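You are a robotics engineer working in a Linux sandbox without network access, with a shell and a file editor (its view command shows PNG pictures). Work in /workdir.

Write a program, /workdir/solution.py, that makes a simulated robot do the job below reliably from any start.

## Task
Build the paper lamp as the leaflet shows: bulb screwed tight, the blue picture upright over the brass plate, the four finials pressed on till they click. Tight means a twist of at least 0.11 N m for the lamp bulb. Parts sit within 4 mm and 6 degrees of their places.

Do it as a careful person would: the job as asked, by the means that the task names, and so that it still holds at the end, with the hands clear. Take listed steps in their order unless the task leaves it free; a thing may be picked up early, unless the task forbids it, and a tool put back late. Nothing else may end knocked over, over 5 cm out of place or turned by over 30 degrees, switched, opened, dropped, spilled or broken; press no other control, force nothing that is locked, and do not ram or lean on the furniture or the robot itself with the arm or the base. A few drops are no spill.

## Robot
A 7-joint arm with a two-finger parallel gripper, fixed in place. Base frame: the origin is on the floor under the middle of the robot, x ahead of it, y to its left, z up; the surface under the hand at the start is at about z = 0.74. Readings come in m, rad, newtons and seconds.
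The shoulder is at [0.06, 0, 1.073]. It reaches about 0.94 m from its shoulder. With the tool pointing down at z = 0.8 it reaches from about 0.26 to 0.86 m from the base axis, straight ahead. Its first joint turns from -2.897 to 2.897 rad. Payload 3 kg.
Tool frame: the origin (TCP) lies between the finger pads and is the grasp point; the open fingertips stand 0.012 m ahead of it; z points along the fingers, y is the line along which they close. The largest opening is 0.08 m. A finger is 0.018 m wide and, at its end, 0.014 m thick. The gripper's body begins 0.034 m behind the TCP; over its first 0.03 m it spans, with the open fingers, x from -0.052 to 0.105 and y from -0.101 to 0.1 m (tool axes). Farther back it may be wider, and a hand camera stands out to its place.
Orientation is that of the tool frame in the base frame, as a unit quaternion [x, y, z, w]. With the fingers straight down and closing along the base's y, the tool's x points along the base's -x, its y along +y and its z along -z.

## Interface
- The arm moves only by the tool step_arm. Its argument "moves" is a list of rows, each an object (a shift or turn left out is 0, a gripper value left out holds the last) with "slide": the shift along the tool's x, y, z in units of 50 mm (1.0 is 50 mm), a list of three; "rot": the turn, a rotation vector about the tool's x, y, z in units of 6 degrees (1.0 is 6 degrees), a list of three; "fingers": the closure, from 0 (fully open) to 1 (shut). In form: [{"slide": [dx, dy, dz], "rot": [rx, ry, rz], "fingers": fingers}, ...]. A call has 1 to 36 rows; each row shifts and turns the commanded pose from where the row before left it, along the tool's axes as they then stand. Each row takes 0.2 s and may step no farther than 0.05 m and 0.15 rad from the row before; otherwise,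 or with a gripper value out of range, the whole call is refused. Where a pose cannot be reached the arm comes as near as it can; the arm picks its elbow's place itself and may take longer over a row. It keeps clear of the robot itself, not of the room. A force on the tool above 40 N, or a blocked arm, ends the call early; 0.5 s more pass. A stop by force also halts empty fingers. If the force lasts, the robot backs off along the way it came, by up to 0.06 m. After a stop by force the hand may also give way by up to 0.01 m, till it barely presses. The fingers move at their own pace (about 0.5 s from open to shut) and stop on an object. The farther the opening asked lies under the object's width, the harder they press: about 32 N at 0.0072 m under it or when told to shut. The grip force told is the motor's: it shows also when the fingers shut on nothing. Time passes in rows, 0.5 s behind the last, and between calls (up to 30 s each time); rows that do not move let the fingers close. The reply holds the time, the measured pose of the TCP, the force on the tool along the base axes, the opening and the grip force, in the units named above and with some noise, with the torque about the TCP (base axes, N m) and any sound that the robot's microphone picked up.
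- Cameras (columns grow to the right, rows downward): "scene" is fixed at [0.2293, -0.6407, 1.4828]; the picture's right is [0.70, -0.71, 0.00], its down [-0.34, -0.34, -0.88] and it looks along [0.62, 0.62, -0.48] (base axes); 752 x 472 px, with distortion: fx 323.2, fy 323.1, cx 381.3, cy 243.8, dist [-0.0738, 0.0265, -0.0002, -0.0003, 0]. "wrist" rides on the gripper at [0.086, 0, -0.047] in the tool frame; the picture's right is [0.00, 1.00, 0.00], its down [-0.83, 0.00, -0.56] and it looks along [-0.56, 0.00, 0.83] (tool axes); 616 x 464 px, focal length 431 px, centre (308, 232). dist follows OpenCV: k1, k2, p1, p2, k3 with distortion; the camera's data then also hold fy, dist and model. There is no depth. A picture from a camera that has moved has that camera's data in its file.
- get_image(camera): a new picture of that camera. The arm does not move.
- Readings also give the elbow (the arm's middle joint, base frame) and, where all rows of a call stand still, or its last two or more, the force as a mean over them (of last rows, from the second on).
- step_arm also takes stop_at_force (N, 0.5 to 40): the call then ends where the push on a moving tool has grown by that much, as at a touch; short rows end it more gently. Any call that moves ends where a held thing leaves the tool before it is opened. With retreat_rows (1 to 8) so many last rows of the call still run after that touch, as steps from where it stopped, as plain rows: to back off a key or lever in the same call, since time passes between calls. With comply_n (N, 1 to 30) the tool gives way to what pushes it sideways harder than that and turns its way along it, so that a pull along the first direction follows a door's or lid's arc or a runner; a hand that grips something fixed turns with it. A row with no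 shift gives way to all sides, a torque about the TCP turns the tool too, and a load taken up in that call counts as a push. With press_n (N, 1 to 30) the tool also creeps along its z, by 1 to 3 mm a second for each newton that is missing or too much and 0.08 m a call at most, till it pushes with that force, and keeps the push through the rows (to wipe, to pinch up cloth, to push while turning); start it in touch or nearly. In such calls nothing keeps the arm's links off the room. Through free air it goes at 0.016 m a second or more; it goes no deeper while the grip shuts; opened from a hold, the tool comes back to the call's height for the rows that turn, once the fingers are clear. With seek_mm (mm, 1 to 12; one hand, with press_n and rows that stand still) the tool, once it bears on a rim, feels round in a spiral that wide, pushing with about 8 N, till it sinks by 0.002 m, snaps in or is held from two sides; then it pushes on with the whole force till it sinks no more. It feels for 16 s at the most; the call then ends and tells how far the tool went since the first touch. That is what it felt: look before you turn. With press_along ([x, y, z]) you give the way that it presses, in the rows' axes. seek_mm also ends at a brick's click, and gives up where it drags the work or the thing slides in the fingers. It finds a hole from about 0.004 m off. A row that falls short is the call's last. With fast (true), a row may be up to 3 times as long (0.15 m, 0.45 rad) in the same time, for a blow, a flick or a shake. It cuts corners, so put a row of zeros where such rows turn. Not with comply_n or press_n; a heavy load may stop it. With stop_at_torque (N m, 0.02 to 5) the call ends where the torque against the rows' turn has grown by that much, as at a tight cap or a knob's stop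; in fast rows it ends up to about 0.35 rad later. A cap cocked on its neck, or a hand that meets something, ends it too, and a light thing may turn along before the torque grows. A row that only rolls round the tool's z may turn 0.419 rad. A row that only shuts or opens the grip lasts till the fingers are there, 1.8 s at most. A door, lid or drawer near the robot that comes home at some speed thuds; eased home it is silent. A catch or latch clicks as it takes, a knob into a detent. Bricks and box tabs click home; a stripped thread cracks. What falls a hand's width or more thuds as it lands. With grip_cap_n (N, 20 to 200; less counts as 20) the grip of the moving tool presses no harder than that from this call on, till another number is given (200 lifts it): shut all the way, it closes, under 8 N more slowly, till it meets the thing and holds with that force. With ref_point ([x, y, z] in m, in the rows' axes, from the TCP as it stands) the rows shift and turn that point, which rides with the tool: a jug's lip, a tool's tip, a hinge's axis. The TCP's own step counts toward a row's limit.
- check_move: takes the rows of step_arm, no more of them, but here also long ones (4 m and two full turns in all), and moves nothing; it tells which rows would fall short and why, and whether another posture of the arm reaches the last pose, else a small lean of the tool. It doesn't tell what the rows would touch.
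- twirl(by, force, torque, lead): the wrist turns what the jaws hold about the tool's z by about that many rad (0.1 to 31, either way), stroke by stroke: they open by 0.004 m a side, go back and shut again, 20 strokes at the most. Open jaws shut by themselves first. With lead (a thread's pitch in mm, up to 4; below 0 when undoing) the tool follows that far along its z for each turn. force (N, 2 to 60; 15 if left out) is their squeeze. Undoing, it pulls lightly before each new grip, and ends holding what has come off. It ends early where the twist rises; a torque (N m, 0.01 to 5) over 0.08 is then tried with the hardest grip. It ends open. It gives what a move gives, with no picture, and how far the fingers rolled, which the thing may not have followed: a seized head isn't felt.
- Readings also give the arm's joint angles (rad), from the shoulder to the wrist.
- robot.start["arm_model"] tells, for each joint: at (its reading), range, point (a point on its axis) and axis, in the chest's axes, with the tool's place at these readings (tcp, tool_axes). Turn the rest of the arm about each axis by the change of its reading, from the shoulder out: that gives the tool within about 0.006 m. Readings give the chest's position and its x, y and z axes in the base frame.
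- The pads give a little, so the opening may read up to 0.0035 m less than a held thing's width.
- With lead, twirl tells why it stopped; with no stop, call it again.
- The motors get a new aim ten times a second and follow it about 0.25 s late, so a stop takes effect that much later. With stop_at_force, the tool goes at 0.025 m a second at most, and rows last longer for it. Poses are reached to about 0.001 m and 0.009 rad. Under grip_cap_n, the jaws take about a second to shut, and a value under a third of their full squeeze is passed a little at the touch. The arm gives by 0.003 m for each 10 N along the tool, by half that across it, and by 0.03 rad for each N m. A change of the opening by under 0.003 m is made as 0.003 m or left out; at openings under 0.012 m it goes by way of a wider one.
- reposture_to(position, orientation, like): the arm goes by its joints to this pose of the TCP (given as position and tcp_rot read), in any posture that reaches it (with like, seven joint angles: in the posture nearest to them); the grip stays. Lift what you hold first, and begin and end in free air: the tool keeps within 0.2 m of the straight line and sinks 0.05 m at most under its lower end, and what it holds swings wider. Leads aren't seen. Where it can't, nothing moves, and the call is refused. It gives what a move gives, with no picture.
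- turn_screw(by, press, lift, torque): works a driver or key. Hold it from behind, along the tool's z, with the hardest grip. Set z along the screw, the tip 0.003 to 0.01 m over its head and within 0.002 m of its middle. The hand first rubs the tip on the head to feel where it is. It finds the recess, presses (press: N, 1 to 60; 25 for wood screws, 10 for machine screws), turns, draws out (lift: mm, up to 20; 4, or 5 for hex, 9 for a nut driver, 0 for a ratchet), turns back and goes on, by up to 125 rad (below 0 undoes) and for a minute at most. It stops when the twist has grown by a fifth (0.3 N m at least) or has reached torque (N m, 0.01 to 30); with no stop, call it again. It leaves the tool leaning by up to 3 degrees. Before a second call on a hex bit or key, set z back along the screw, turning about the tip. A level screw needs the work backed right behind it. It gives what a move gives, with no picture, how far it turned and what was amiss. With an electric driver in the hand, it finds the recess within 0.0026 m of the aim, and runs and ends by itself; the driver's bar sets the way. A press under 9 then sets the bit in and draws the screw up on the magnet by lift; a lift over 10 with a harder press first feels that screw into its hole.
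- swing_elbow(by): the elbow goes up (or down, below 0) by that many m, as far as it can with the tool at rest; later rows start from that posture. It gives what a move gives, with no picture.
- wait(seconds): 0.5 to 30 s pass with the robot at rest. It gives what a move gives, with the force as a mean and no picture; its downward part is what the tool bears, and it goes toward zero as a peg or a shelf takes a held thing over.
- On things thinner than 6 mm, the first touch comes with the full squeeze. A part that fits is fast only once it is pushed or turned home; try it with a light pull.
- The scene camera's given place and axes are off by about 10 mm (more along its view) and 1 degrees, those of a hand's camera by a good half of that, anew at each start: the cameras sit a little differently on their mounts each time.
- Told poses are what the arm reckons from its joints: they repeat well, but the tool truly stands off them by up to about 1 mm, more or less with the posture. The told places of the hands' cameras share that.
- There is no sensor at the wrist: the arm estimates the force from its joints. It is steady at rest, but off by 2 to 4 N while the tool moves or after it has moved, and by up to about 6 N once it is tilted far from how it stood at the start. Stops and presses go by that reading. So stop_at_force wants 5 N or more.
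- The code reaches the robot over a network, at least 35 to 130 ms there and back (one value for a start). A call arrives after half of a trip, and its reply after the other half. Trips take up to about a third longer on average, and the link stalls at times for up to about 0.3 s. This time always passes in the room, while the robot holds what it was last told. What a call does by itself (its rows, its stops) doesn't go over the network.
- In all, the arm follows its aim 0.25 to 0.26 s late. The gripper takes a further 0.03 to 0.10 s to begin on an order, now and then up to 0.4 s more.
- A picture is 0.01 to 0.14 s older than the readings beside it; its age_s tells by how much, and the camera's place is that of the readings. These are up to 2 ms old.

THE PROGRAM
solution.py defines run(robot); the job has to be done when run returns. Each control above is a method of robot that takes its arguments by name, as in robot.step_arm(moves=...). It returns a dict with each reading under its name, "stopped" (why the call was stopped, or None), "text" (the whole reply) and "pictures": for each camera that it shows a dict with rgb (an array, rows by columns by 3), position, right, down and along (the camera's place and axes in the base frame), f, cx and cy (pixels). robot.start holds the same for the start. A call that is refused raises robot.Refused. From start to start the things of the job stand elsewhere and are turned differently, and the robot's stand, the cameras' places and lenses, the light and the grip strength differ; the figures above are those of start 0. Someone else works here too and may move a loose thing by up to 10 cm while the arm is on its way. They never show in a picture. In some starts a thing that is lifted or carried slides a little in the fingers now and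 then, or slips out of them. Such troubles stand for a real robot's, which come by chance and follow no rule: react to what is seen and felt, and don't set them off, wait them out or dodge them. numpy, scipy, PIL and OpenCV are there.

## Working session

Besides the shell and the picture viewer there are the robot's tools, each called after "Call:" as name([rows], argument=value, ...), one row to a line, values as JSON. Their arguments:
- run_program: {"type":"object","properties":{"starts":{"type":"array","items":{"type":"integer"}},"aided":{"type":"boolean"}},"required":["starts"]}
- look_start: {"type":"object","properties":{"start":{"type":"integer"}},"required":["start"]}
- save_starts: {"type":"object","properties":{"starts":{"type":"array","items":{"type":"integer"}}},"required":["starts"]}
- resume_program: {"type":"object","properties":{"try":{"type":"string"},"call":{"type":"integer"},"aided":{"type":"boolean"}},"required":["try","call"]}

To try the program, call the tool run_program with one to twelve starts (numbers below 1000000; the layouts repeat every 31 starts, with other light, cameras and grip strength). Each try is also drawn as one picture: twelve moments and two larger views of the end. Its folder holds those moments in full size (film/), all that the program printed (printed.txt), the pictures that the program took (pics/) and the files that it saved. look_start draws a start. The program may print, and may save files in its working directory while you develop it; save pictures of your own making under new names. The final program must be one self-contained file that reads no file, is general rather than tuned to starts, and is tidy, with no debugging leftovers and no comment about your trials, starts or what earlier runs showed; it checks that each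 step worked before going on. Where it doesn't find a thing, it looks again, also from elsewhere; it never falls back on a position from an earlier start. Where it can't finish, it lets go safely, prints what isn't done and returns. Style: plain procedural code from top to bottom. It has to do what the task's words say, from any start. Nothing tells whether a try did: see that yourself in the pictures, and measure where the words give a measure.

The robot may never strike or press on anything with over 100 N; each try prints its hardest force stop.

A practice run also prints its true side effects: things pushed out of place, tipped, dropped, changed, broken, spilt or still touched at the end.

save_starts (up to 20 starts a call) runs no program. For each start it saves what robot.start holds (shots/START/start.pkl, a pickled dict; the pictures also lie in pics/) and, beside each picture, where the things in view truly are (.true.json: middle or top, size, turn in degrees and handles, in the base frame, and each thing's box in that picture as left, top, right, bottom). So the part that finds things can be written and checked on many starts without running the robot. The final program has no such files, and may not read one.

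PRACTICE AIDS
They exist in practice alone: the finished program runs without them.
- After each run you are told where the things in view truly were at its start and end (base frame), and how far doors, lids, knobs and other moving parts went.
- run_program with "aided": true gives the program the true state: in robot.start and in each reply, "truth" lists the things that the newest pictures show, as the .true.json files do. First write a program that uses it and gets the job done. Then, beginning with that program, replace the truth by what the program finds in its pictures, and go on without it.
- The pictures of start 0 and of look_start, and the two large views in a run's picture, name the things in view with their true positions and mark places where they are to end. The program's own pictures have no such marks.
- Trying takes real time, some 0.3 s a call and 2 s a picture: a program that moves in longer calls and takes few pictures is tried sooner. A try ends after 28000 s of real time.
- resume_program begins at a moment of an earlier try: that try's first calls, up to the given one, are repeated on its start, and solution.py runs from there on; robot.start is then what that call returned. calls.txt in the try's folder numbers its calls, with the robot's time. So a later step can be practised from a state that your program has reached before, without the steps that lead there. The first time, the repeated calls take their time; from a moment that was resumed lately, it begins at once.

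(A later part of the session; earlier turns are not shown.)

Call:
run_program(starts=[628,629,630,631,632,633,634,635,636,637,638,639])

```text
start 628: the program ran to its end; ended at 911 s after 503 calls; force stops 0; side effects: none; picture: runs/084_start628/film.png
truly, at the start (base frame, m): paper lamp base middle [0.542, 0.212, 0.767], turned 77.0 degrees; lamp post middle [0.65, 0.515, 0.847], turned 0.0 degrees; lamp post middle [0.65, 0.465, 0.847], turned -90.0 degrees; lamp post middle [0.65, 0.415, 0.847], turned 90.0 degrees; lamp post middle [0.65, 0.365, 0.847], turned 180.0 degrees; white lattice panel middle [0.663, -0.12, 0.825], turned -90.0 degrees; white lattice panel middle [0.613, -0.12, 0.825], turned -90.0 degrees; white lattice panel middle [0.567, -0.12, 0.825], turned -90.0 degrees; blue picture panel middle [0.513, -0.12, 0.825], turned -90.0 degrees; lamp top frame middle [0.516, 0.529, 0.769], turned 124.0 degrees; lamp bulb middle [0.4, 0.061, 0.755], turned -16.0 degrees; brass finial middle [0.513, -0.006, 0.749], turned 104.0 degrees; brass finial middle [0.554, 0.377, 0.749], turned 139.0 degrees; brass finial middle [0.699, 0.353, 0.749], turned -171.0 degrees; brass finial middle [0.702, 0.028, 0.749], turned -99.0 degrees
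truly, at the end (base frame, m): paper lamp base middle [0.505, 0.213, 0.767], turned 76.0 degrees; lamp post middle [0.432, 0.169, 0.857], turned -14.0 degrees; lamp post middle [0.46, 0.286, 0.858], turned -104.0 degrees; lamp post middle [0.549, 0.14, 0.858], turned 76.0 degrees; lamp post middle [0.578, 0.257, 0.857], turned 166.0 degrees; white lattice panel middle [0.518, 0.272, 0.853], turned 166.0 degrees; white lattice panel middle [0.49, 0.155, 0.853], turned -13.0 degrees; white lattice panel middle [0.447, 0.227, 0.853], turned -103.0 degrees; blue picture panel middle [0.563, 0.2, 0.853], turned 77.0 degrees; lamp top frame middle [0.505, 0.213, 0.963], turned 76.0 degrees; lamp bulb middle [0.505, 0.213, 0.807], turned 103.0 degrees; brass finial middle [0.432, 0.169, 0.962], turned -105.0 degrees; brass finial middle [0.578, 0.257, 0.962], turned -39.0 degrees; brass finial middle [0.549, 0.14, 0.962], turned -63.0 degrees; brass finial middle [0.46, 0.286, 0.962], turned 159.0 degrees
Trouble: the bulb has moved.
The lamp is built.

start 629: the program ran to its end; ended at 1037 s after 581 calls; force stops 0; side effects: none; picture: runs/084_start629/film.png
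truly, at the start (base frame, m): paper lamp base middle [0.65, 0.125, 0.767], turned 96.0 degrees; lamp post middle [0.75, 0.415, 0.847], turned 0.0 degrees; lamp post middle [0.75, 0.365, 0.847], turned -90.0 degrees; lamp post middle [0.75, 0.315, 0.847], turned 90.0 degrees; lamp post middle [0.75, 0.265, 0.847], turned 180.0 degrees; white lattice panel middle [0.763, -0.22, 0.825], turned -90.0 degrees; white lattice panel middle [0.713, -0.22, 0.825], turned -90.0 degrees; white lattice panel middle [0.667, -0.22, 0.825], turned -90.0 degrees; blue picture panel middle [0.613, -0.22, 0.825], turned -90.0 degrees; lamp top frame middle [0.576, 0.449, 0.769], turned -129.0 degrees; lamp bulb middle [0.532, -0.207, 0.755], turned 83.0 degrees; brass finial middle [0.663, 0.281, 0.749], turned 40.0 degrees; brass finial middle [0.775, 0.07, 0.749], turned 142.0 degrees; brass finial middle [0.499, 0.149, 0.749], turned -110.0 degrees; brass finial middle [0.54, 0.261, 0.749], turned -58.0 degrees
truly, at the end (base frame, m): paper lamp base middle [0.65, 0.125, 0.767], turned 93.0 degrees; lamp post middle [0.593, 0.062, 0.857], turned 3.0 degrees; lamp post middle [0.587, 0.182, 0.858], turned -86.0 degrees; lamp post middle [0.713, 0.068, 0.858], turned 94.0 degrees; lamp post middle [0.707, 0.188, 0.857], turned -176.0 degrees; white lattice panel middle [0.646, 0.184, 0.853], turned -177.0 degrees; white lattice panel middle [0.59, 0.122, 0.853], turned -87.0 degrees; white lattice panel middle [0.653, 0.065, 0.853], turned 3.0 degrees; blue picture panel middle [0.71, 0.129, 0.853], turned 93.0 degrees; lamp top frame middle [0.649, 0.125, 0.963], turned -87.0 degrees; lamp bulb middle [0.65, 0.125, 0.807], turned 101.0 degrees; brass finial middle [0.587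, 0.182, 0.962], turned 153.0 degrees; brass finial middle [0.707, 0.188, 0.962], turned 78.0 degrees; brass finial middle [0.713, 0.068, 0.962], turned -48.0 degrees; brass finial middle [0.593, 0.062, 0.962], turned -63.0 degrees
Trouble: the bulb has moved.
Trouble: the finial has shifted in the fingers.
Trouble: the finial slipped out of the fingers.
The lamp is built.

start 630: the program ran to its end; ended at 851 s after 453 calls; force stops 0; side effects: none; picture: runs/084_start630/film.png
truly, at the start (base frame, m): paper lamp base middle [0.663, 0.157, 0.767], turned 14.0 degrees; lamp post middle [0.7, 0.465, 0.847], turned 0.0 degrees; lamp post middle [0.7, 0.415, 0.847], turned -90.0 degrees; lamp post middle [0.7, 0.365, 0.847], turned 90.0 degrees; lamp post middle [0.7, 0.315, 0.847], turned 180.0 degrees; white lattice panel middle [0.713, -0.17, 0.825], turned -90.0 degrees; white lattice panel middle [0.663, -0.17, 0.825], turned -90.0 degrees; white lattice panel middle [0.617, -0.17, 0.825], turned -90.0 degrees; blue picture panel middle [0.563, -0.17, 0.825], turned -90.0 degrees; lamp top frame middle [0.546, 0.461, 0.769], turned 133.0 degrees; lamp bulb middle [0.497, -0.193, 0.755], turned -36.0 degrees; brass finial middle [0.489, 0.153, 0.749], turned -1.0 degrees; brass finial middle [0.561, -0.046, 0.749], turned 63.0 degrees; brass finial middle [0.603, 0.315, 0.749], turned -91.0 degrees; brass finial middle [0.522, -0.114, 0.749], turned -118.0 degrees
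truly, at the end (base frame, m): paper lamp base middle [0.662, 0.156, 0.767], turned 14.0 degrees; lamp post middle [0.618, 0.084, 0.857], turned 13.0 degrees; lamp post middle [0.589, 0.2, 0.858], turned -76.0 degrees; lamp post middle [0.734, 0.112, 0.858], turned 103.0 degrees; lamp post middle [0.705, 0.229, 0.857], turned -167.0 degrees; white lattice panel middle [0.72, 0.17, 0.853], turned 104.0 degrees; white lattice panel middle [0.647, 0.215, 0.853], turned -166.0 degrees; white lattice panel middle [0.604, 0.142, 0.853], turned -76.0 degrees; blue picture panel middle [0.676, 0.098, 0.853], turned 14.0 degrees; lamp top frame middle [0.661, 0.157, 0.963], turned 14.0 degrees; lamp bulb middle [0.662, 0.156, 0.807], turned 122.0 degrees; brass finial middle [0.734, 0.113, 0.962], turned -78.0 degrees; brass finial middle [0.705, 0.229, 0.962], turned 102.0 degrees; brass finial middle [0.618, 0.084, 0.962], turned -101.0 degrees; brass finial middle [0.589, 0.2, 0.962], turned 95.0 degrees
The lamp is built.

start 631: the program ran to its end; ended at 817 s after 434 calls; force stops 0; side effects: none; picture: runs/084_start631/film.png
truly, at the start (base frame, m): paper lamp base middle [0.661, -0.007, 0.767], turned -6.0 degrees; lamp post middle [0.65, 0.465, 0.847], turned 0.0 degrees; lamp post middle [0.65, 0.415, 0.847], turned -90.0 degrees; lamp post middle [0.65, 0.365, 0.847], turned 90.0 degrees; lamp post middle [0.65, 0.315, 0.847], turned 180.0 degrees; white lattice panel middle [0.663, -0.17, 0.825], turned -90.0 degrees; white lattice panel middle [0.613, -0.17, 0.825], turned -90.0 degrees; white lattice panel middle [0.567, -0.17, 0.825], turned -90.0 degrees; blue picture panel middle [0.513, -0.17, 0.825], turned -90.0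 degrees; lamp top frame middle [0.488, 0.545, 0.769], turned -84.0 degrees; lamp bulb middle [0.687, 0.171, 0.755], turned 85.0 degrees; brass finial middle [0.586, 0.172, 0.749], turned -115.0 degrees; brass finial middle [0.438, -0.14, 0.749], turned 115.0 degrees; brass finial middle [0.473, -0.025, 0.749], turned 68.0 degrees; brass finial middle [0.582, 0.273, 0.749], turned -45.0 degrees
truly, at the end (base frame, m): paper lamp base middle [0.654, 0.021, 0.767], turned -2.0 degrees; lamp post middle [0.597, 0.082, 0.858], turned -92.0 degrees; lamp post middle [0.592, -0.037, 0.857], turned -2.0 degrees; lamp post middle [0.713, -0.041, 0.858], turned 88.0 degrees; lamp post middle [0.716, 0.08, 0.857], turned 178.0 degrees; white lattice panel middle [0.714, 0.018, 0.853], turned 89.0 degrees; white lattice panel middle [0.656, 0.081, 0.853], turned 178.0 degrees; white lattice panel middle [0.594, 0.022, 0.853], turned -92.0 degrees; blue picture panel middle [0.652, -0.04, 0.853], turned -2.0 degrees; lamp top frame middle [0.655, 0.021, 0.963], turned 178.0 degrees; brass finial middle [0.712, -0.041, 0.962], turned -93.0 degrees; brass finial middle [0.592, -0.037, 0.962], turned -112.0 degrees; brass finial middle [0.597, 0.082, 0.962], turned 143.0 degrees; brass finial middle [0.716, 0.08, 0.962], turned 82.0 degrees
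The lamp is built.

start 632: the program ran to its end; ended at 901 s after 488 calls; force stops 0; side effects: none; picture: runs/084_start632/film.png
truly, at the start (base frame, m): paper lamp base middle [0.568, 0.064, 0.767], turned 24.0 degrees; lamp post middle [0.65, 0.415, 0.847], turned 0.0 degrees; lamp post middle [0.65, 0.365, 0.847], turned -90.0 degrees; lamp post middle [0.65, 0.315, 0.847], turned 90.0 degrees; lamp post middle [0.65, 0.265, 0.847], turned 180.0 degrees; white lattice panel middle [0.663, -0.22, 0.825], turned -90.0 degrees; white lattice panel middle [0.613, -0.22, 0.825], turned -90.0 degrees; white lattice panel middle [0.567, -0.22, 0.825], turned -90.0 degrees; blue picture panel middle [0.513, -0.22, 0.825], turned -90.0 degrees; lamp top frame middle [0.538, 0.384, 0.769], turned -94.0 degrees; lamp bulb middle [0.672, -0.079, 0.755], turned 121.0 degrees; brass finial middle [0.427, 0.102, 0.749], turned 68.0 degrees; brass finial middle [0.608, -0.089, 0.749], turned -10.0 degrees; brass finial middle [0.423, 0.039, 0.749], turned -122.0 degrees; brass finial middle [0.418, -0.222, 0.749], turned -130.0 degrees
truly, at the end (base frame, m): paper lamp base middle [0.567, 0.064, 0.767], turned 23.0 degrees; lamp post middle [0.488, 0.096, 0.857], turned -67.0 degrees; lamp post middle [0.598, 0.143, 0.858], turned -157.0 degrees; lamp post middle [0.535, -0.014, 0.858], turned 23.0 degrees; lamp post middle [0.646, 0.033, 0.857], turned 113.0 degrees; white lattice panel middle [0.621, 0.088, 0.853], turned 113.0 degrees; white lattice panel middle [0.542, 0.119, 0.853], turned -156.0 degrees; white lattice panel middle [0.511, 0.042, 0.853], turned -67.0 degrees; blue picture panel middle [0.59, 0.009, 0.853],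 turned 23.0 degrees; lamp top frame middle [0.567, 0.064, 0.963], turned -157.0 degrees; lamp bulb middle [0.567, 0.064, 0.807], turned 90.0 degrees; brass finial middle [0.535, -0.014, 0.962], turned -60.0 degrees; brass finial middle [0.646, 0.033, 0.962], turned -35.0 degrees; brass finial middle [0.488, 0.096, 0.962], turned -173.0 degrees; brass finial middle [0.598, 0.143, 0.962], turned 75.0 degrees
The lamp is built.

start 633: the program ran to its end; ended at 909 s after 490 calls; force stops 0; side effects: none; picture: runs/084_start633/film.png
truly, at the start (base frame, m): paper lamp base middle [0.728, 0.012, 0.767], turned 81.0 degrees; lamp post middle [0.75, 0.365, 0.847], turned 0.0 degrees; lamp post middle [0.75, 0.315, 0.847], turned -90.0 degrees; lamp post middle [0.75, 0.265, 0.847], turned 90.0 degrees; lamp post middle [0.75, 0.215, 0.847], turned 180.0 degrees; white lattice panel middle [0.763, -0.27, 0.825], turned -90.0 degrees; white lattice panel middle [0.713, -0.27, 0.825], turned -90.0 degrees; white lattice panel middle [0.667, -0.27, 0.825], turned -90.0 degrees; blue picture panel middle [0.613, -0.27, 0.825], turned -90.0 degrees; lamp top frame middle [0.596, 0.26, 0.769], turned -152.0 degrees; lamp bulb middle [0.568, -0.335, 0.755], turned -2.0 degrees; brass finial middle [0.783, 0.161, 0.749], turned -81.0 degrees; brass finial middle [0.526, 0.067, 0.749], turned -121.0 degrees; brass finial middle [0.58, -0.154, 0.749], turned 74.0 degrees; brass finial middle [0.491, 0.125, 0.749], turned -162.0 degrees
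truly, at the end (base frame, m): paper lamp base middle [0.728, 0.011, 0.767], turned 80.0 degrees; lamp post middle [0.659, -0.038, 0.857], turned -10.0 degrees; lamp post middle [0.679, 0.081, 0.858], turned -99.0 degrees; lamp post middle [0.777, -0.058, 0.858], turned 80.0 degrees; lamp post middle [0.798, 0.06, 0.857], turned 170.0 degrees; white lattice panel middle [0.738, 0.071, 0.853], turned 170.0 degrees; white lattice panel middle [0.67, 0.021, 0.853], turned -100.0 degrees; white lattice panel middle [0.718, -0.048, 0.853], turned -10.0 degrees; blue picture panel middle [0.788, 0.002, 0.853], turned 80.0 degrees; lamp top frame middle [0.728, 0.011, 0.963], turned -100.0 degrees; lamp bulb middle [0.728, 0.011, 0.807], turned -91.0 degrees; brass finial middle [0.798, 0.06, 0.962], turned -129.0 degrees; brass finial middle [0.659, -0.038, 0.962], turned -121.0 degrees; brass finial middle [0.68, 0.081, 0.962], turned 136.0 degrees; brass finial middle [0.777, -0.058, 0.962], turned -102.0 degrees
The lamp is built.

start 634: the program ran to its end; ended at 970 s after 534 calls; force stops 0; side effects: none; picture: runs/084_start634/film.png
truly, at the start (base frame, m): paper lamp base middle [0.658, 0.252, 0.767], turned -98.0 degrees; lamp post middle [0.7, 0.565, 0.847], turned 0.0 degrees; lamp post middle [0.7, 0.515, 0.847], turned -90.0 degrees; lamp post middle [0.7, 0.465, 0.847], turned 90.0 degrees; lamp post middle [0.7, 0.415, 0.847], turned 180.0 degrees; white lattice panel middle [0.713, -0.07, 0.825], turned -90.0 degrees; white lattice panel middle [0.663, -0.07, 0.825], turned -90.0 degrees; white lattice panel middle [0.617, -0.07, 0.825], turned -90.0 degrees; blue picture panel middle [0.563, -0.07, 0.825], turned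 -90.0 degrees; lamp top frame middle [0.511, 0.582, 0.769], turned -170.0 degrees; lamp bulb middle [0.456, 0.234, 0.755], turned 156.0 degrees; brass finial middle [0.582, 0.393, 0.749], turned 136.0 degrees; brass finial middle [0.653, 0.597, 0.749], turned 19.0 degrees; brass finial middle [0.646, 0.408, 0.749], turned 101.0 degrees; brass finial middle [0.706, 0.123, 0.749], turned -112.0 degrees
truly, at the end (base frame, m): paper lamp base middle [0.658, 0.252, 0.767], turned -97.0 degrees; lamp post middle [0.591, 0.201, 0.857], turned -7.0 degrees; lamp post middle [0.606, 0.32, 0.858], turned -97.0 degrees; lamp post middle [0.71, 0.186, 0.858], turned 82.0 degrees; lamp post middle [0.725, 0.304, 0.857], turned 173.0 degrees; white lattice panel middle [0.717, 0.245, 0.853], turned 82.0 degrees; white lattice panel middle [0.666, 0.311, 0.853], turned 173.0 degrees; white lattice panel middle [0.651, 0.194, 0.853], turned -7.0 degrees; blue picture panel middle [0.599, 0.261, 0.853], turned -98.0 degrees; lamp top frame middle [0.657, 0.252, 0.963], turned 83.0 degrees; lamp bulb middle [0.658, 0.252, 0.807], turned 131.0 degrees; brass finial middle [0.591, 0.201, 0.962], turned -56.0 degrees; brass finial middle [0.71, 0.186, 0.962], turned -57.0 degrees; brass finial middle [0.606, 0.32, 0.962], turned 94.0 degrees; brass finial middle [0.725, 0.304, 0.962], turned -32.0 degrees
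Trouble: the finial is not where it should be.
The lamp is built.

start 635: the program ran to its end; ended at 834 s after 439 calls; force stops 0; side effects: none; picture: runs/084_start635/film.png
truly, at the start (base frame, m): paper lamp base middle [0.65, 0.153, 0.767], turned 4.0 degrees; lamp post middle [0.7, 0.515, 0.847], turned 0.0 degrees; lamp post middle [0.7, 0.465, 0.847], turned -90.0 degrees; lamp post middle [0.7, 0.415, 0.847], turned 90.0 degrees; lamp post middle [0.7, 0.365, 0.847], turned 180.0 degrees; white lattice panel middle [0.713, -0.12, 0.825], turned -90.0 degrees; white lattice panel middle [0.663, -0.12, 0.825], turned -90.0 degrees; white lattice panel middle [0.617, -0.12, 0.825], turned -90.0 degrees; blue picture panel middle [0.563, -0.12, 0.825], turned -90.0 degrees; lamp top frame middle [0.565, 0.459, 0.769], turned -77.0 degrees; lamp bulb middle [0.777, -0.027, 0.755], turned -107.0 degrees; brass finial middle [0.576, -0.029, 0.749], turned -157.0 degrees; brass finial middle [0.774, 0.333, 0.749], turned 172.0 degrees; brass finial middle [0.505, 0.163, 0.749], turned -30.0 degrees; brass finial middle [0.498, 0.095, 0.749], turned -119.0 degrees
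truly, at the end (base frame, m): paper lamp base middle [0.65, 0.153, 0.767], turned 4.0 degrees; lamp post middle [0.593, 0.09, 0.857], turned 4.0 degrees; lamp post middle [0.586, 0.21, 0.858], turned -86.0 degrees; lamp post middle [0.713, 0.097, 0.858], turned 94.0 degrees; lamp post middle [0.706, 0.217, 0.857], turned -177.0 degrees; white lattice panel middle [0.709, 0.158, 0.853], turned 94.0 degrees; white lattice panel middle [0.645, 0.213, 0.853], turned -176.0 degrees; white lattice panel middle [0.589, 0.15, 0.853], turned -86.0 degrees; blue picture panel middle [0.653, 0.094, 0.853], turned 4.0 degrees; lamp top frame middle [0.65, 0.153, 0.963], turned -176.0 degrees; lamp bulb middle [0.65, 0.153, 0.807], turned -47.0 degrees; brass finial middle [0.586, 0.21, 0.962], turned 82.0 degrees; brass finial middle [0.706, 0.217, 0.962], turned 114.0 degrees; brass finial middle [0.593, 0.09, 0.962], turned -112.0 degrees; brass finial middle [0.713, 0.097, 0.962], turned -89.0 degrees
The lamp is built.

start 636: the program ran to its end; ended at 887 s after 488 calls; force stops 0; side effects: none; picture: runs/084_start636/film.png
truly, at the start (base frame, m): paper lamp base middle [0.559, 0.125, 0.767], turned -2.0 degrees; lamp post middle [0.7, 0.465, 0.847], turned 0.0 degrees; lamp post middle [0.7, 0.415, 0.847], turned -90.0 degrees; lamp post middle [0.7, 0.365, 0.847], turned 90.0 degrees; lamp post middle [0.7, 0.315, 0.847], turned 180.0 degrees; white lattice panel middle [0.713, -0.17, 0.825], turned -90.0 degrees; white lattice panel middle [0.663, -0.17, 0.825], turned -90.0 degrees; white lattice panel middle [0.617, -0.17, 0.825], turned -90.0 degrees; blue picture panel middle [0.563, -0.17, 0.825], turned -90.0 degrees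; lamp top frame middle [0.55, 0.42, 0.769], turned -152.0 degrees; lamp bulb middle [0.424, 0.015, 0.755], turned 46.0 degrees; brass finial middle [0.698, 0.235, 0.749], turned -164.0 degrees; brass finial middle [0.67, -0.037, 0.749], turned -99.0 degrees; brass finial middle [0.438, 0.164, 0.749], turned -54.0 degrees; brass finial middle [0.687, 0.163, 0.749], turned 150.0 degrees
truly, at the end (base frame, m): paper lamp base middle [0.559, 0.125, 0.767], turned -3.0 degrees; lamp post middle [0.496, 0.068, 0.857], turned -3.0 degrees; lamp post middle [0.503, 0.188, 0.858], turned -94.0 degrees; lamp post middle [0.616, 0.061, 0.858], turned 86.0 degrees; lamp post middle [0.623, 0.181, 0.857], turned 177.0 degrees; white lattice panel middle [0.619, 0.121, 0.853], turned 87.0 degrees; white lattice panel middle [0.562, 0.185, 0.853], turned 177.0 degrees; white lattice panel middle [0.499, 0.129, 0.853], turned -93.0 degrees; blue picture panel middle [0.555, 0.065, 0.853], turned -3.0 degrees; lamp top frame middle [0.56, 0.125, 0.963], turned 177.0 degrees; brass finial middle [0.503, 0.188, 0.962], turned 74.0 degrees; brass finial middle [0.616, 0.061, 0.962], turned -103.0 degrees; brass finial middle [0.622, 0.181, 0.962], turned 54.0 degrees; brass finial middle [0.496, 0.068, 0.962], turned -59.0 degrees
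The lamp is built.

start 637: the program ran to its end; ended at 1080 s after 570 calls; force stops 0; side effects: none; picture: runs/084_start637/film.png
truly, at the start (base frame, m): paper lamp base middle [0.77, 0.195, 0.767], turned 102.0 degrees; lamp post middle [0.75, 0.515, 0.847], turned 0.0 degrees; lamp post middle [0.75, 0.465, 0.847], turned -90.0 degrees; lamp post middle [0.75, 0.415, 0.847], turned 90.0 degrees; lamp post middle [0.75, 0.365, 0.847], turned 180.0 degrees; white lattice panel middle [0.763, -0.12, 0.825], turned -90.0 degrees; white lattice panel middle [0.713, -0.12, 0.825], turned -90.0 degrees; white lattice panel middle [0.667, -0.12, 0.825], turned -90.0 degrees; blue picture panel middle [0.613, -0.12, 0.825], turned -90.0 degrees; lamp top frame middle [0.613, 0.454, 0.769], turned 62.0 degrees; lamp bulb middle [0.891, -0.158, 0.755], turned -16.0 degrees; brass finial middle [0.478, 0.401, 0.749], turned -48.0 degrees; brass finial middle [0.759, 0.02, 0.749], turned 152.0 degrees; brass finial middle [0.731, -0.029, 0.749], turned 47.0 degrees; brass finial middle [0.644, 0.046, 0.749], turned -4.0 degrees
truly, at the end (base frame, m): paper lamp base middle [0.699, 0.204, 0.767], turned 100.0 degrees; lamp post middle [0.65, 0.135, 0.857], turned 11.0 degrees; lamp post middle [0.629, 0.252, 0.858], turned -80.0 degrees; lamp post middle [0.769, 0.156, 0.858], turned 100.0 degrees; lamp post middle [0.747, 0.274, 0.857], turned -169.0 degrees; white lattice panel middle [0.688, 0.264, 0.853], turned -169.0 degrees; white lattice panel middle [0.71, 0.146, 0.853], turned 11.0 degrees; white lattice panel middle [0.64, 0.193, 0.853], turned -80.0 degrees; blue picture panel middle [0.758, 0.215, 0.853], turned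 100.0 degrees; lamp top frame middle [0.698, 0.204, 0.963], turned 100.0 degrees; lamp bulb middle [0.699, 0.204, 0.807], turned 127.0 degrees; brass finial middle [0.747, 0.274, 0.962], turned -26.0 degrees; brass finial middle [0.769, 0.156, 0.962], turned -93.0 degrees; brass finial middle [0.63, 0.252, 0.962], turned 52.0 degrees; brass finial middle [0.65, 0.135, 0.962], turned -128.0 degrees
Trouble: the fingers did not get hold of the base.
The lamp is built.

start 638: the program ran to its end; ended at 940 s after 506 calls; force stops 0; side effects: none; picture: runs/084_start638/film.png
truly, at the start (base frame, m): paper lamp base middle [0.532, 0.285, 0.767], turned 166.0 degrees; lamp post middle [0.7, 0.515, 0.847], turned 0.0 degrees; lamp post middle [0.7, 0.465, 0.847], turned -90.0 degrees; lamp post middle [0.7, 0.415, 0.847], turned 90.0 degrees; lamp post middle [0.7, 0.365, 0.847], turned 180.0 degrees; white lattice panel middle [0.713, -0.12, 0.825], turned -90.0 degrees; white lattice panel middle [0.663, -0.12, 0.825], turned -90.0 degrees; white lattice panel middle [0.617, -0.12, 0.825], turned -90.0 degrees; blue picture panel middle [0.563, -0.12, 0.825], turned -90.0 degrees; lamp top frame middle [0.498, 0.554, 0.769], turned 143.0 degrees; lamp bulb middle [0.62, 0.141, 0.755], turned 157.0 degrees; brass finial middle [0.505, -0.058, 0.749], turned 168.0 degrees; brass finial middle [0.65, 0.449, 0.749], turned 157.0 degrees; brass finial middle [0.533, 0.106, 0.749], turned 45.0 degrees; brass finial middle [0.702, 0.303, 0.749], turned -10.0 degrees
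truly, at the end (base frame, m): paper lamp base middle [0.504, 0.262, 0.767], turned 173.0 degrees; lamp post middle [0.437, 0.21, 0.857], turned -8.0 degrees; lamp post middle [0.451, 0.329, 0.858], turned -96.0 degrees; lamp post middle [0.556, 0.196, 0.857], turned 82.0 degrees; lamp post middle [0.57, 0.315, 0.857], turned 173.0 degrees; white lattice panel middle [0.564, 0.255, 0.853], turned 83.0 degrees; white lattice panel middle [0.496, 0.204, 0.853], turned -7.0 degrees; white lattice panel middle [0.445, 0.27, 0.853], turned -97.0 degrees; blue picture panel middle [0.511, 0.322, 0.853], turned 173.0 degrees; lamp top frame middle [0.504, 0.263, 0.963], turned 173.0 degrees; lamp bulb middle [0.504, 0.262, 0.807], turned 104.0 degrees; brass finial middle [0.451, 0.329, 0.962], turned 126.0 degrees; brass finial middle [0.57, 0.315, 0.962], turned 104.0 degrees; brass finial middle [0.437, 0.21, 0.962], turned -126.0 degrees; brass finial middle [0.556, 0.196, 0.962], turned -66.0 degrees
Trouble: the post has slid down to its peg.
Trouble: the post slipped out of the fingers.
The lamp is built.

start 639: the program ran to its end; ended at 945 s after 507 calls; force stops 0; side effects: none; picture: runs/084_start639/film.png
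truly, at the start (base frame, m): paper lamp base middle [0.755, 0.107, 0.767], turned -90.0 degrees; lamp post middle [0.7, 0.465, 0.847], turned 0.0 degrees; lamp post middle [0.7, 0.415, 0.847], turned -90.0 degrees; lamp post middle [0.7, 0.365, 0.847], turned 90.0 degrees; lamp post middle [0.7, 0.315, 0.847], turned 180.0 degrees; white lattice panel middle [0.713, -0.17, 0.825], turned -90.0 degrees; white lattice panel middle [0.663, -0.17, 0.825], turned -90.0 degrees; white lattice panel middle [0.617, -0.17, 0.825], turned -90.0 degrees; blue picture panel middle [0.563, -0.17, 0.825], turned -90.0 degrees; lamp top frame middle [0.539, 0.514, 0.769], turned 95.0 degrees; lamp bulb middle [0.584, 0.05, 0.755], turned -103.0 degrees; brass finial middle [0.549, 0.273, 0.749], turned 122.0 degrees; brass finial middle [0.564, -0.037, 0.749], turned 166.0 degrees; brass finial middle [0.432, 0.166, 0.749], turned 144.0 degrees; brass finial middle [0.604, 0.142, 0.749], turned -140.0 degrees
truly, at the end (base frame, m): paper lamp base middle [0.717, 0.106, 0.767], turned -91.0 degrees; lamp post middle [0.656, 0.047, 0.857], turned 0.0 degrees; lamp post middle [0.657, 0.167, 0.857], turned -90.0 degrees; lamp post middle [0.776, 0.045, 0.857], turned 90.0 degrees; lamp post middle [0.777, 0.166, 0.857], turned 179.0 degrees; white lattice panel middle [0.777, 0.106, 0.853], turned 89.0 degrees; white lattice panel middle [0.717, 0.165, 0.853], turned 180.0 degrees; white lattice panel middle [0.715, 0.046, 0.853], turned 0.0 degrees; blue picture panel middle [0.656, 0.107, 0.853], turned -91.0 degrees; lamp top frame middle [0.716, 0.105, 0.963], turned 89.0 degrees; lamp bulb middle [0.717, 0.106, 0.807], turned 135.0 degrees; brass finial middle [0.776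, 0.045, 0.962], turned -89.0 degrees; brass finial middle [0.656, 0.047, 0.962], turned -116.0 degrees; brass finial middle [0.657, 0.167, 0.962], turned 115.0 degrees; brass finial middle [0.777, 0.166, 0.962], turned -17.0 degrees
The lamp is built.
```

```bash
cd /workdir && md5sum solution.py keep/final_084.py runs/084_start639/solution.py && python3 - <<'E'
import glob,os
from PIL import Image, ImageDraw
runs=sorted(glob.glob('runs/084_start*'))
im=Image.new('RGB',(462*4,348*3))
for k,d in enumerate(runs):
    f=sorted((f for f in glob.glob(d+'/pics/*_wrist.png')),key=lambda f:int(os.path.basename(f).split('_')[0]))[-1]
    p=Image.open(f).convert('RGB').resize((462,348)); ImageDraw.Draw(p).text((4,4),d[-3:],fill=(255,0,0)); im.paste(p,(k%4*462,k//4*348))
im.save('/tmp/m1.png')
im=Image.new('RGB',(480*4,300*3))
for k,d in enumerate(runs):
    p=Image.open(d+'/film.png').convert('RGB').crop((0,600,640,1000)).resize((480,300)); ImageDraw.Draw(p).text((4,4),d[-3:],fill=(255,0,0)); im.paste(p,(k%4*480,k//4*300))
im.save('/tmp/m2.png')
E
for d in runs/084_start*; do echo $d twirls $(grep -c twirl $d/calls.txt); done; grep -nE "open\(|pickle|truth|import " solution.py
```

```text
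b7d77eeb0268c4591a61fedaf83e43e2  solution.py
b7d77eeb0268c4591a61fedaf83e43e2  keep/final_084.py
b7d77eeb0268c4591a61fedaf83e43e2  runs/084_start639/solution.py
runs/084_start628 twirls 1
runs/084_start629 twirls 1
runs/084_start630 twirls 2
runs/084_start631 twirls 1
runs/084_start632 twirls 2
runs/084_start633 twirls 1
runs/084_start634 twirls 1
runs/084_start635 twirls 2
runs/084_start636 twirls 1
runs/084_start637 twirls 2
runs/084_start638 twirls 1
runs/084_start639 twirls 2
5:from contextlib import suppress
7:import cv2
8:import numpy as np
9:from scipy import ndimage
10:from scipy.spatial.transform import Rotation
```

View /tmp/m1.png

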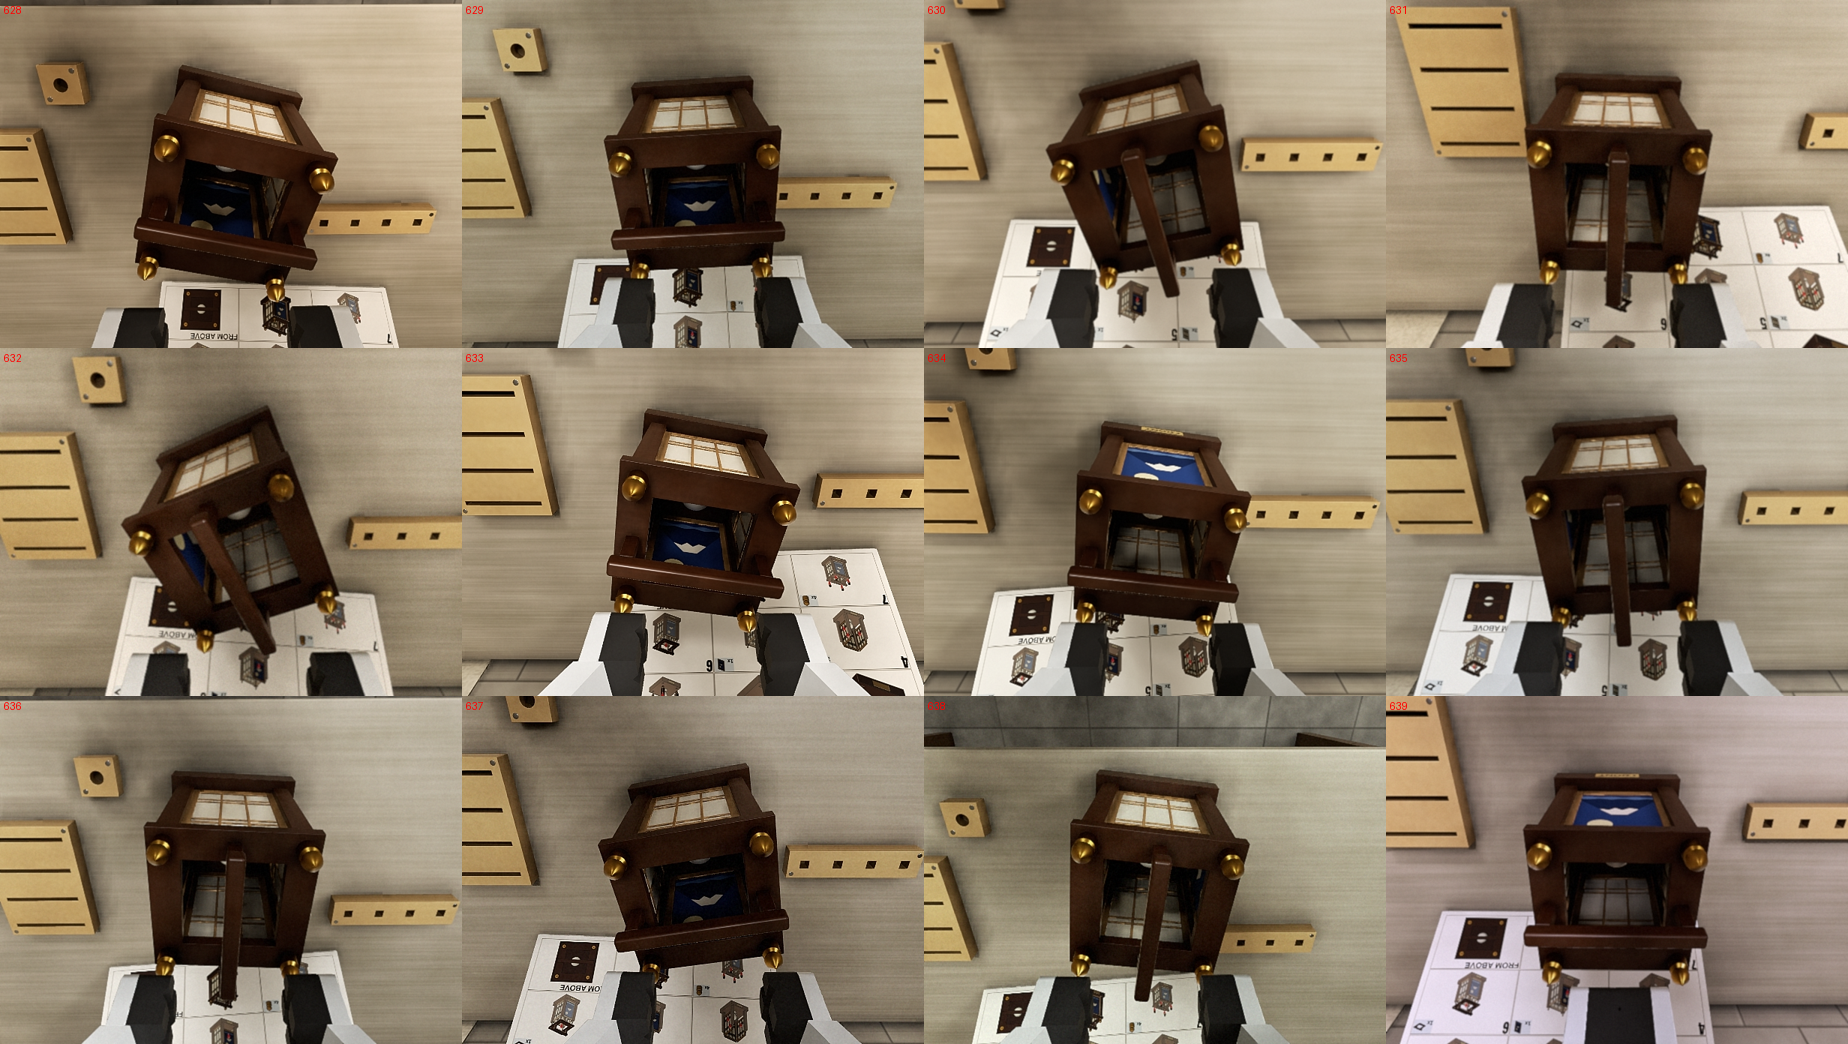

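View /tmp/m2.png

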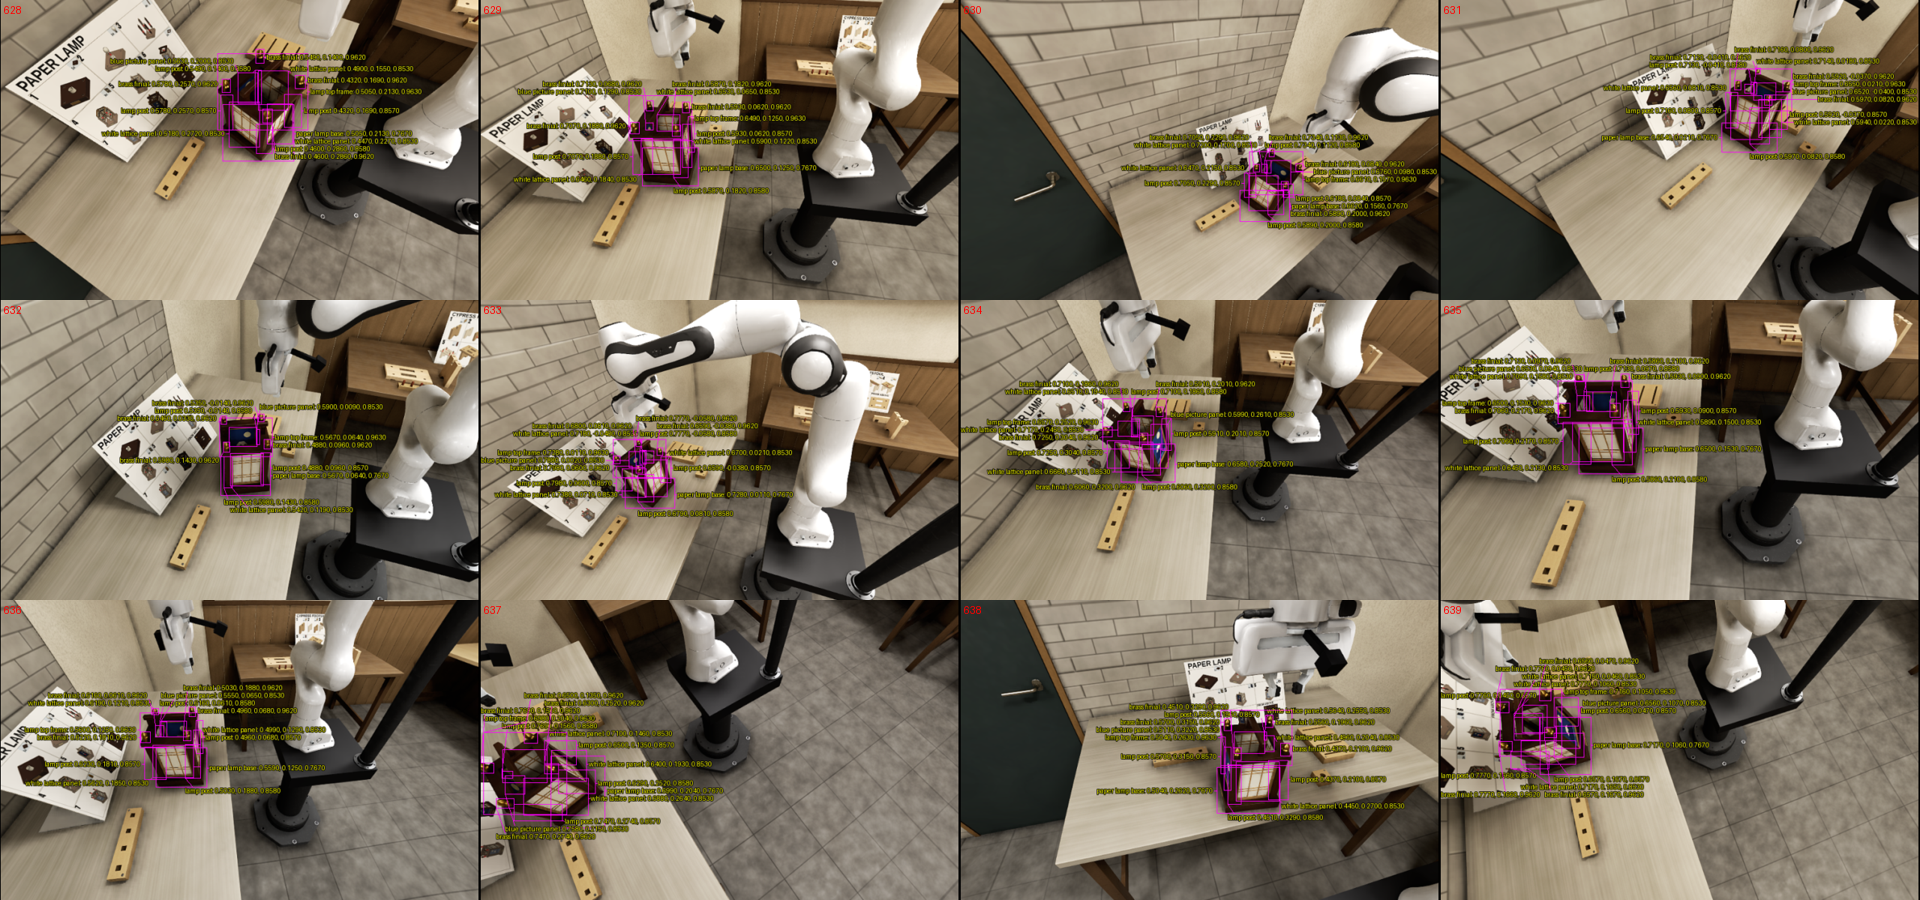

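```bash
cd /workdir && python3 - <<'E'
import glob,os
from PIL import Image, ImageDraw
im=Image.new('RGB',(370*5,279*4))
for r,s in enumerate((631,636)):
    d='runs/084_start%d'%s
    pics=sorted(glob.glob(d+'/pics/*_wrist.png'),key=lambda f:int(os.path.basename(f).split('_')[0]))
    for k,f in enumerate(pics[-21:-11]):
        p=Image.open(f).convert('RGB').resize((370,279)); ImageDraw.Draw(p).text((4,4),'%d %s'%(s,os.path.basename(f)),fill=(255,0,0)); im.paste(p,(k%5*370,(2*r+k//5)*279))
im.save('/tmp/m1.png')
E
```

```text
(no output)
```

View /tmp/m1.png

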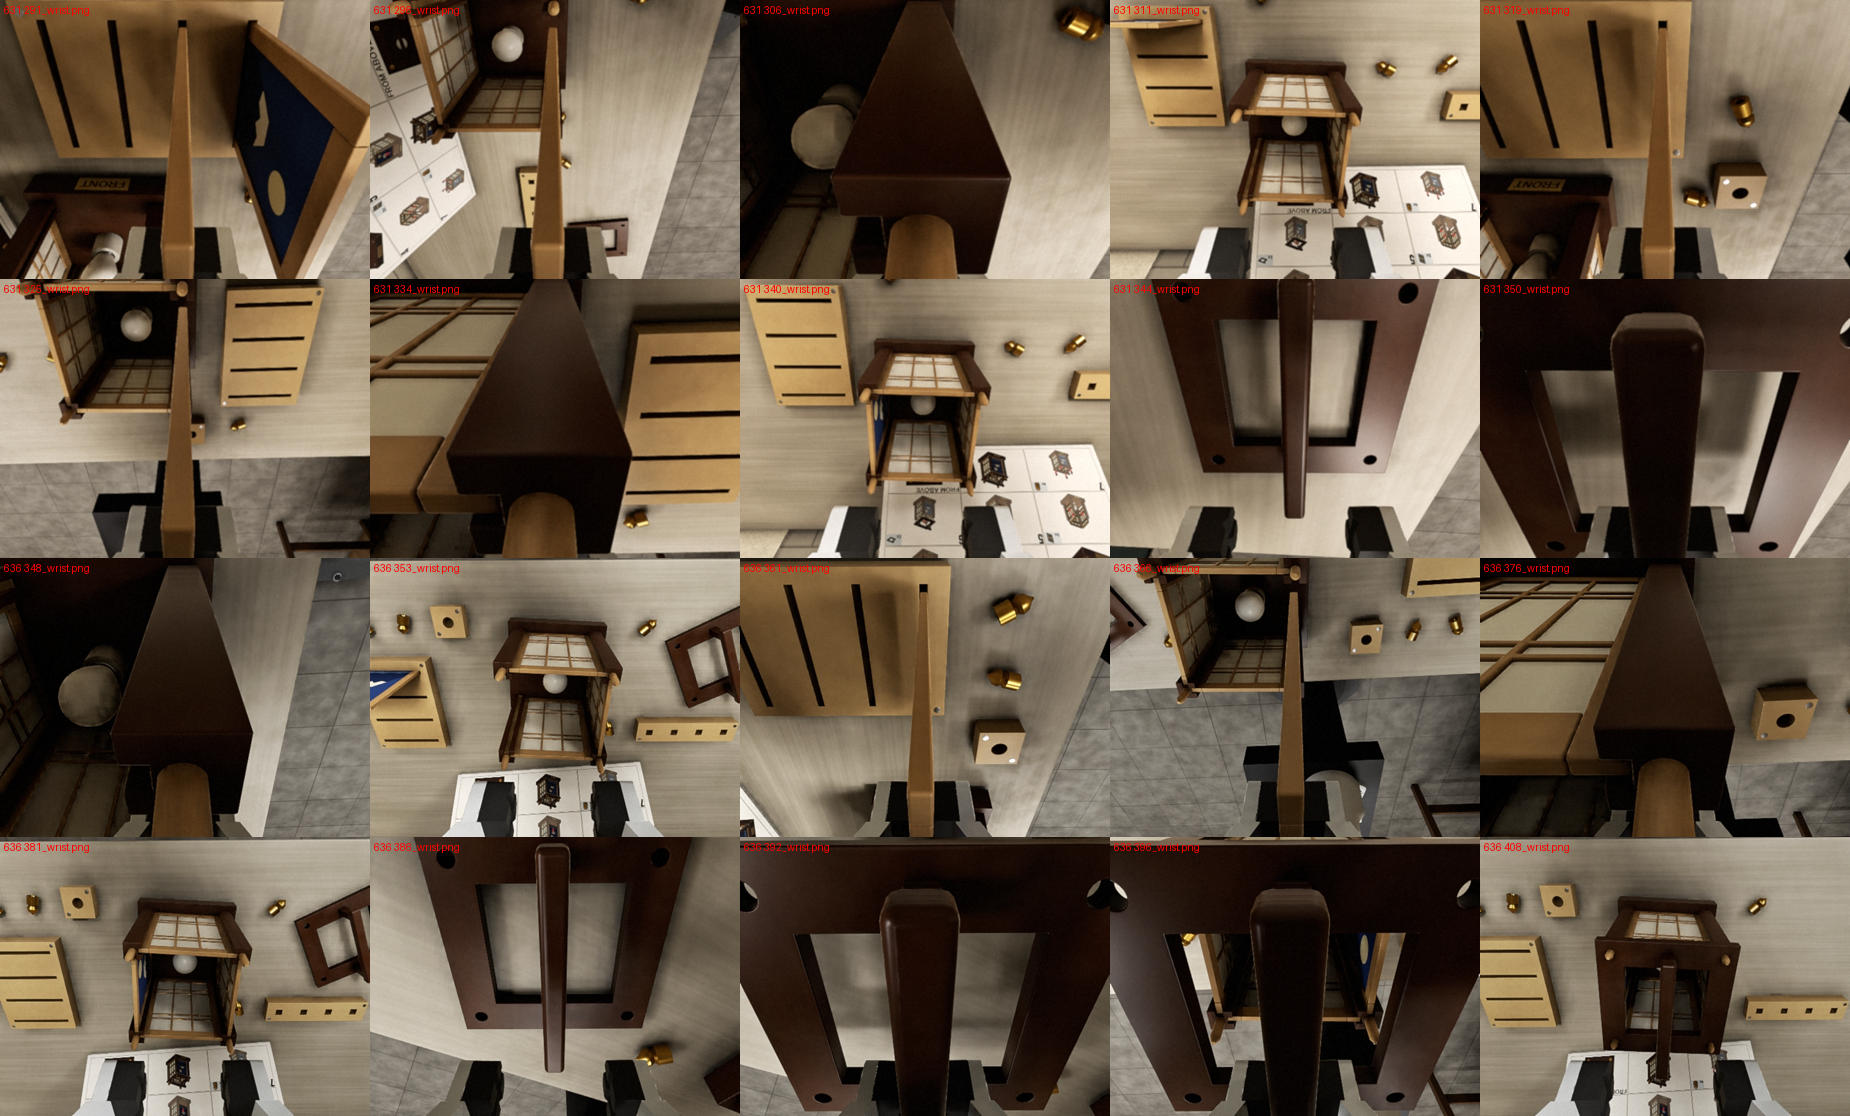

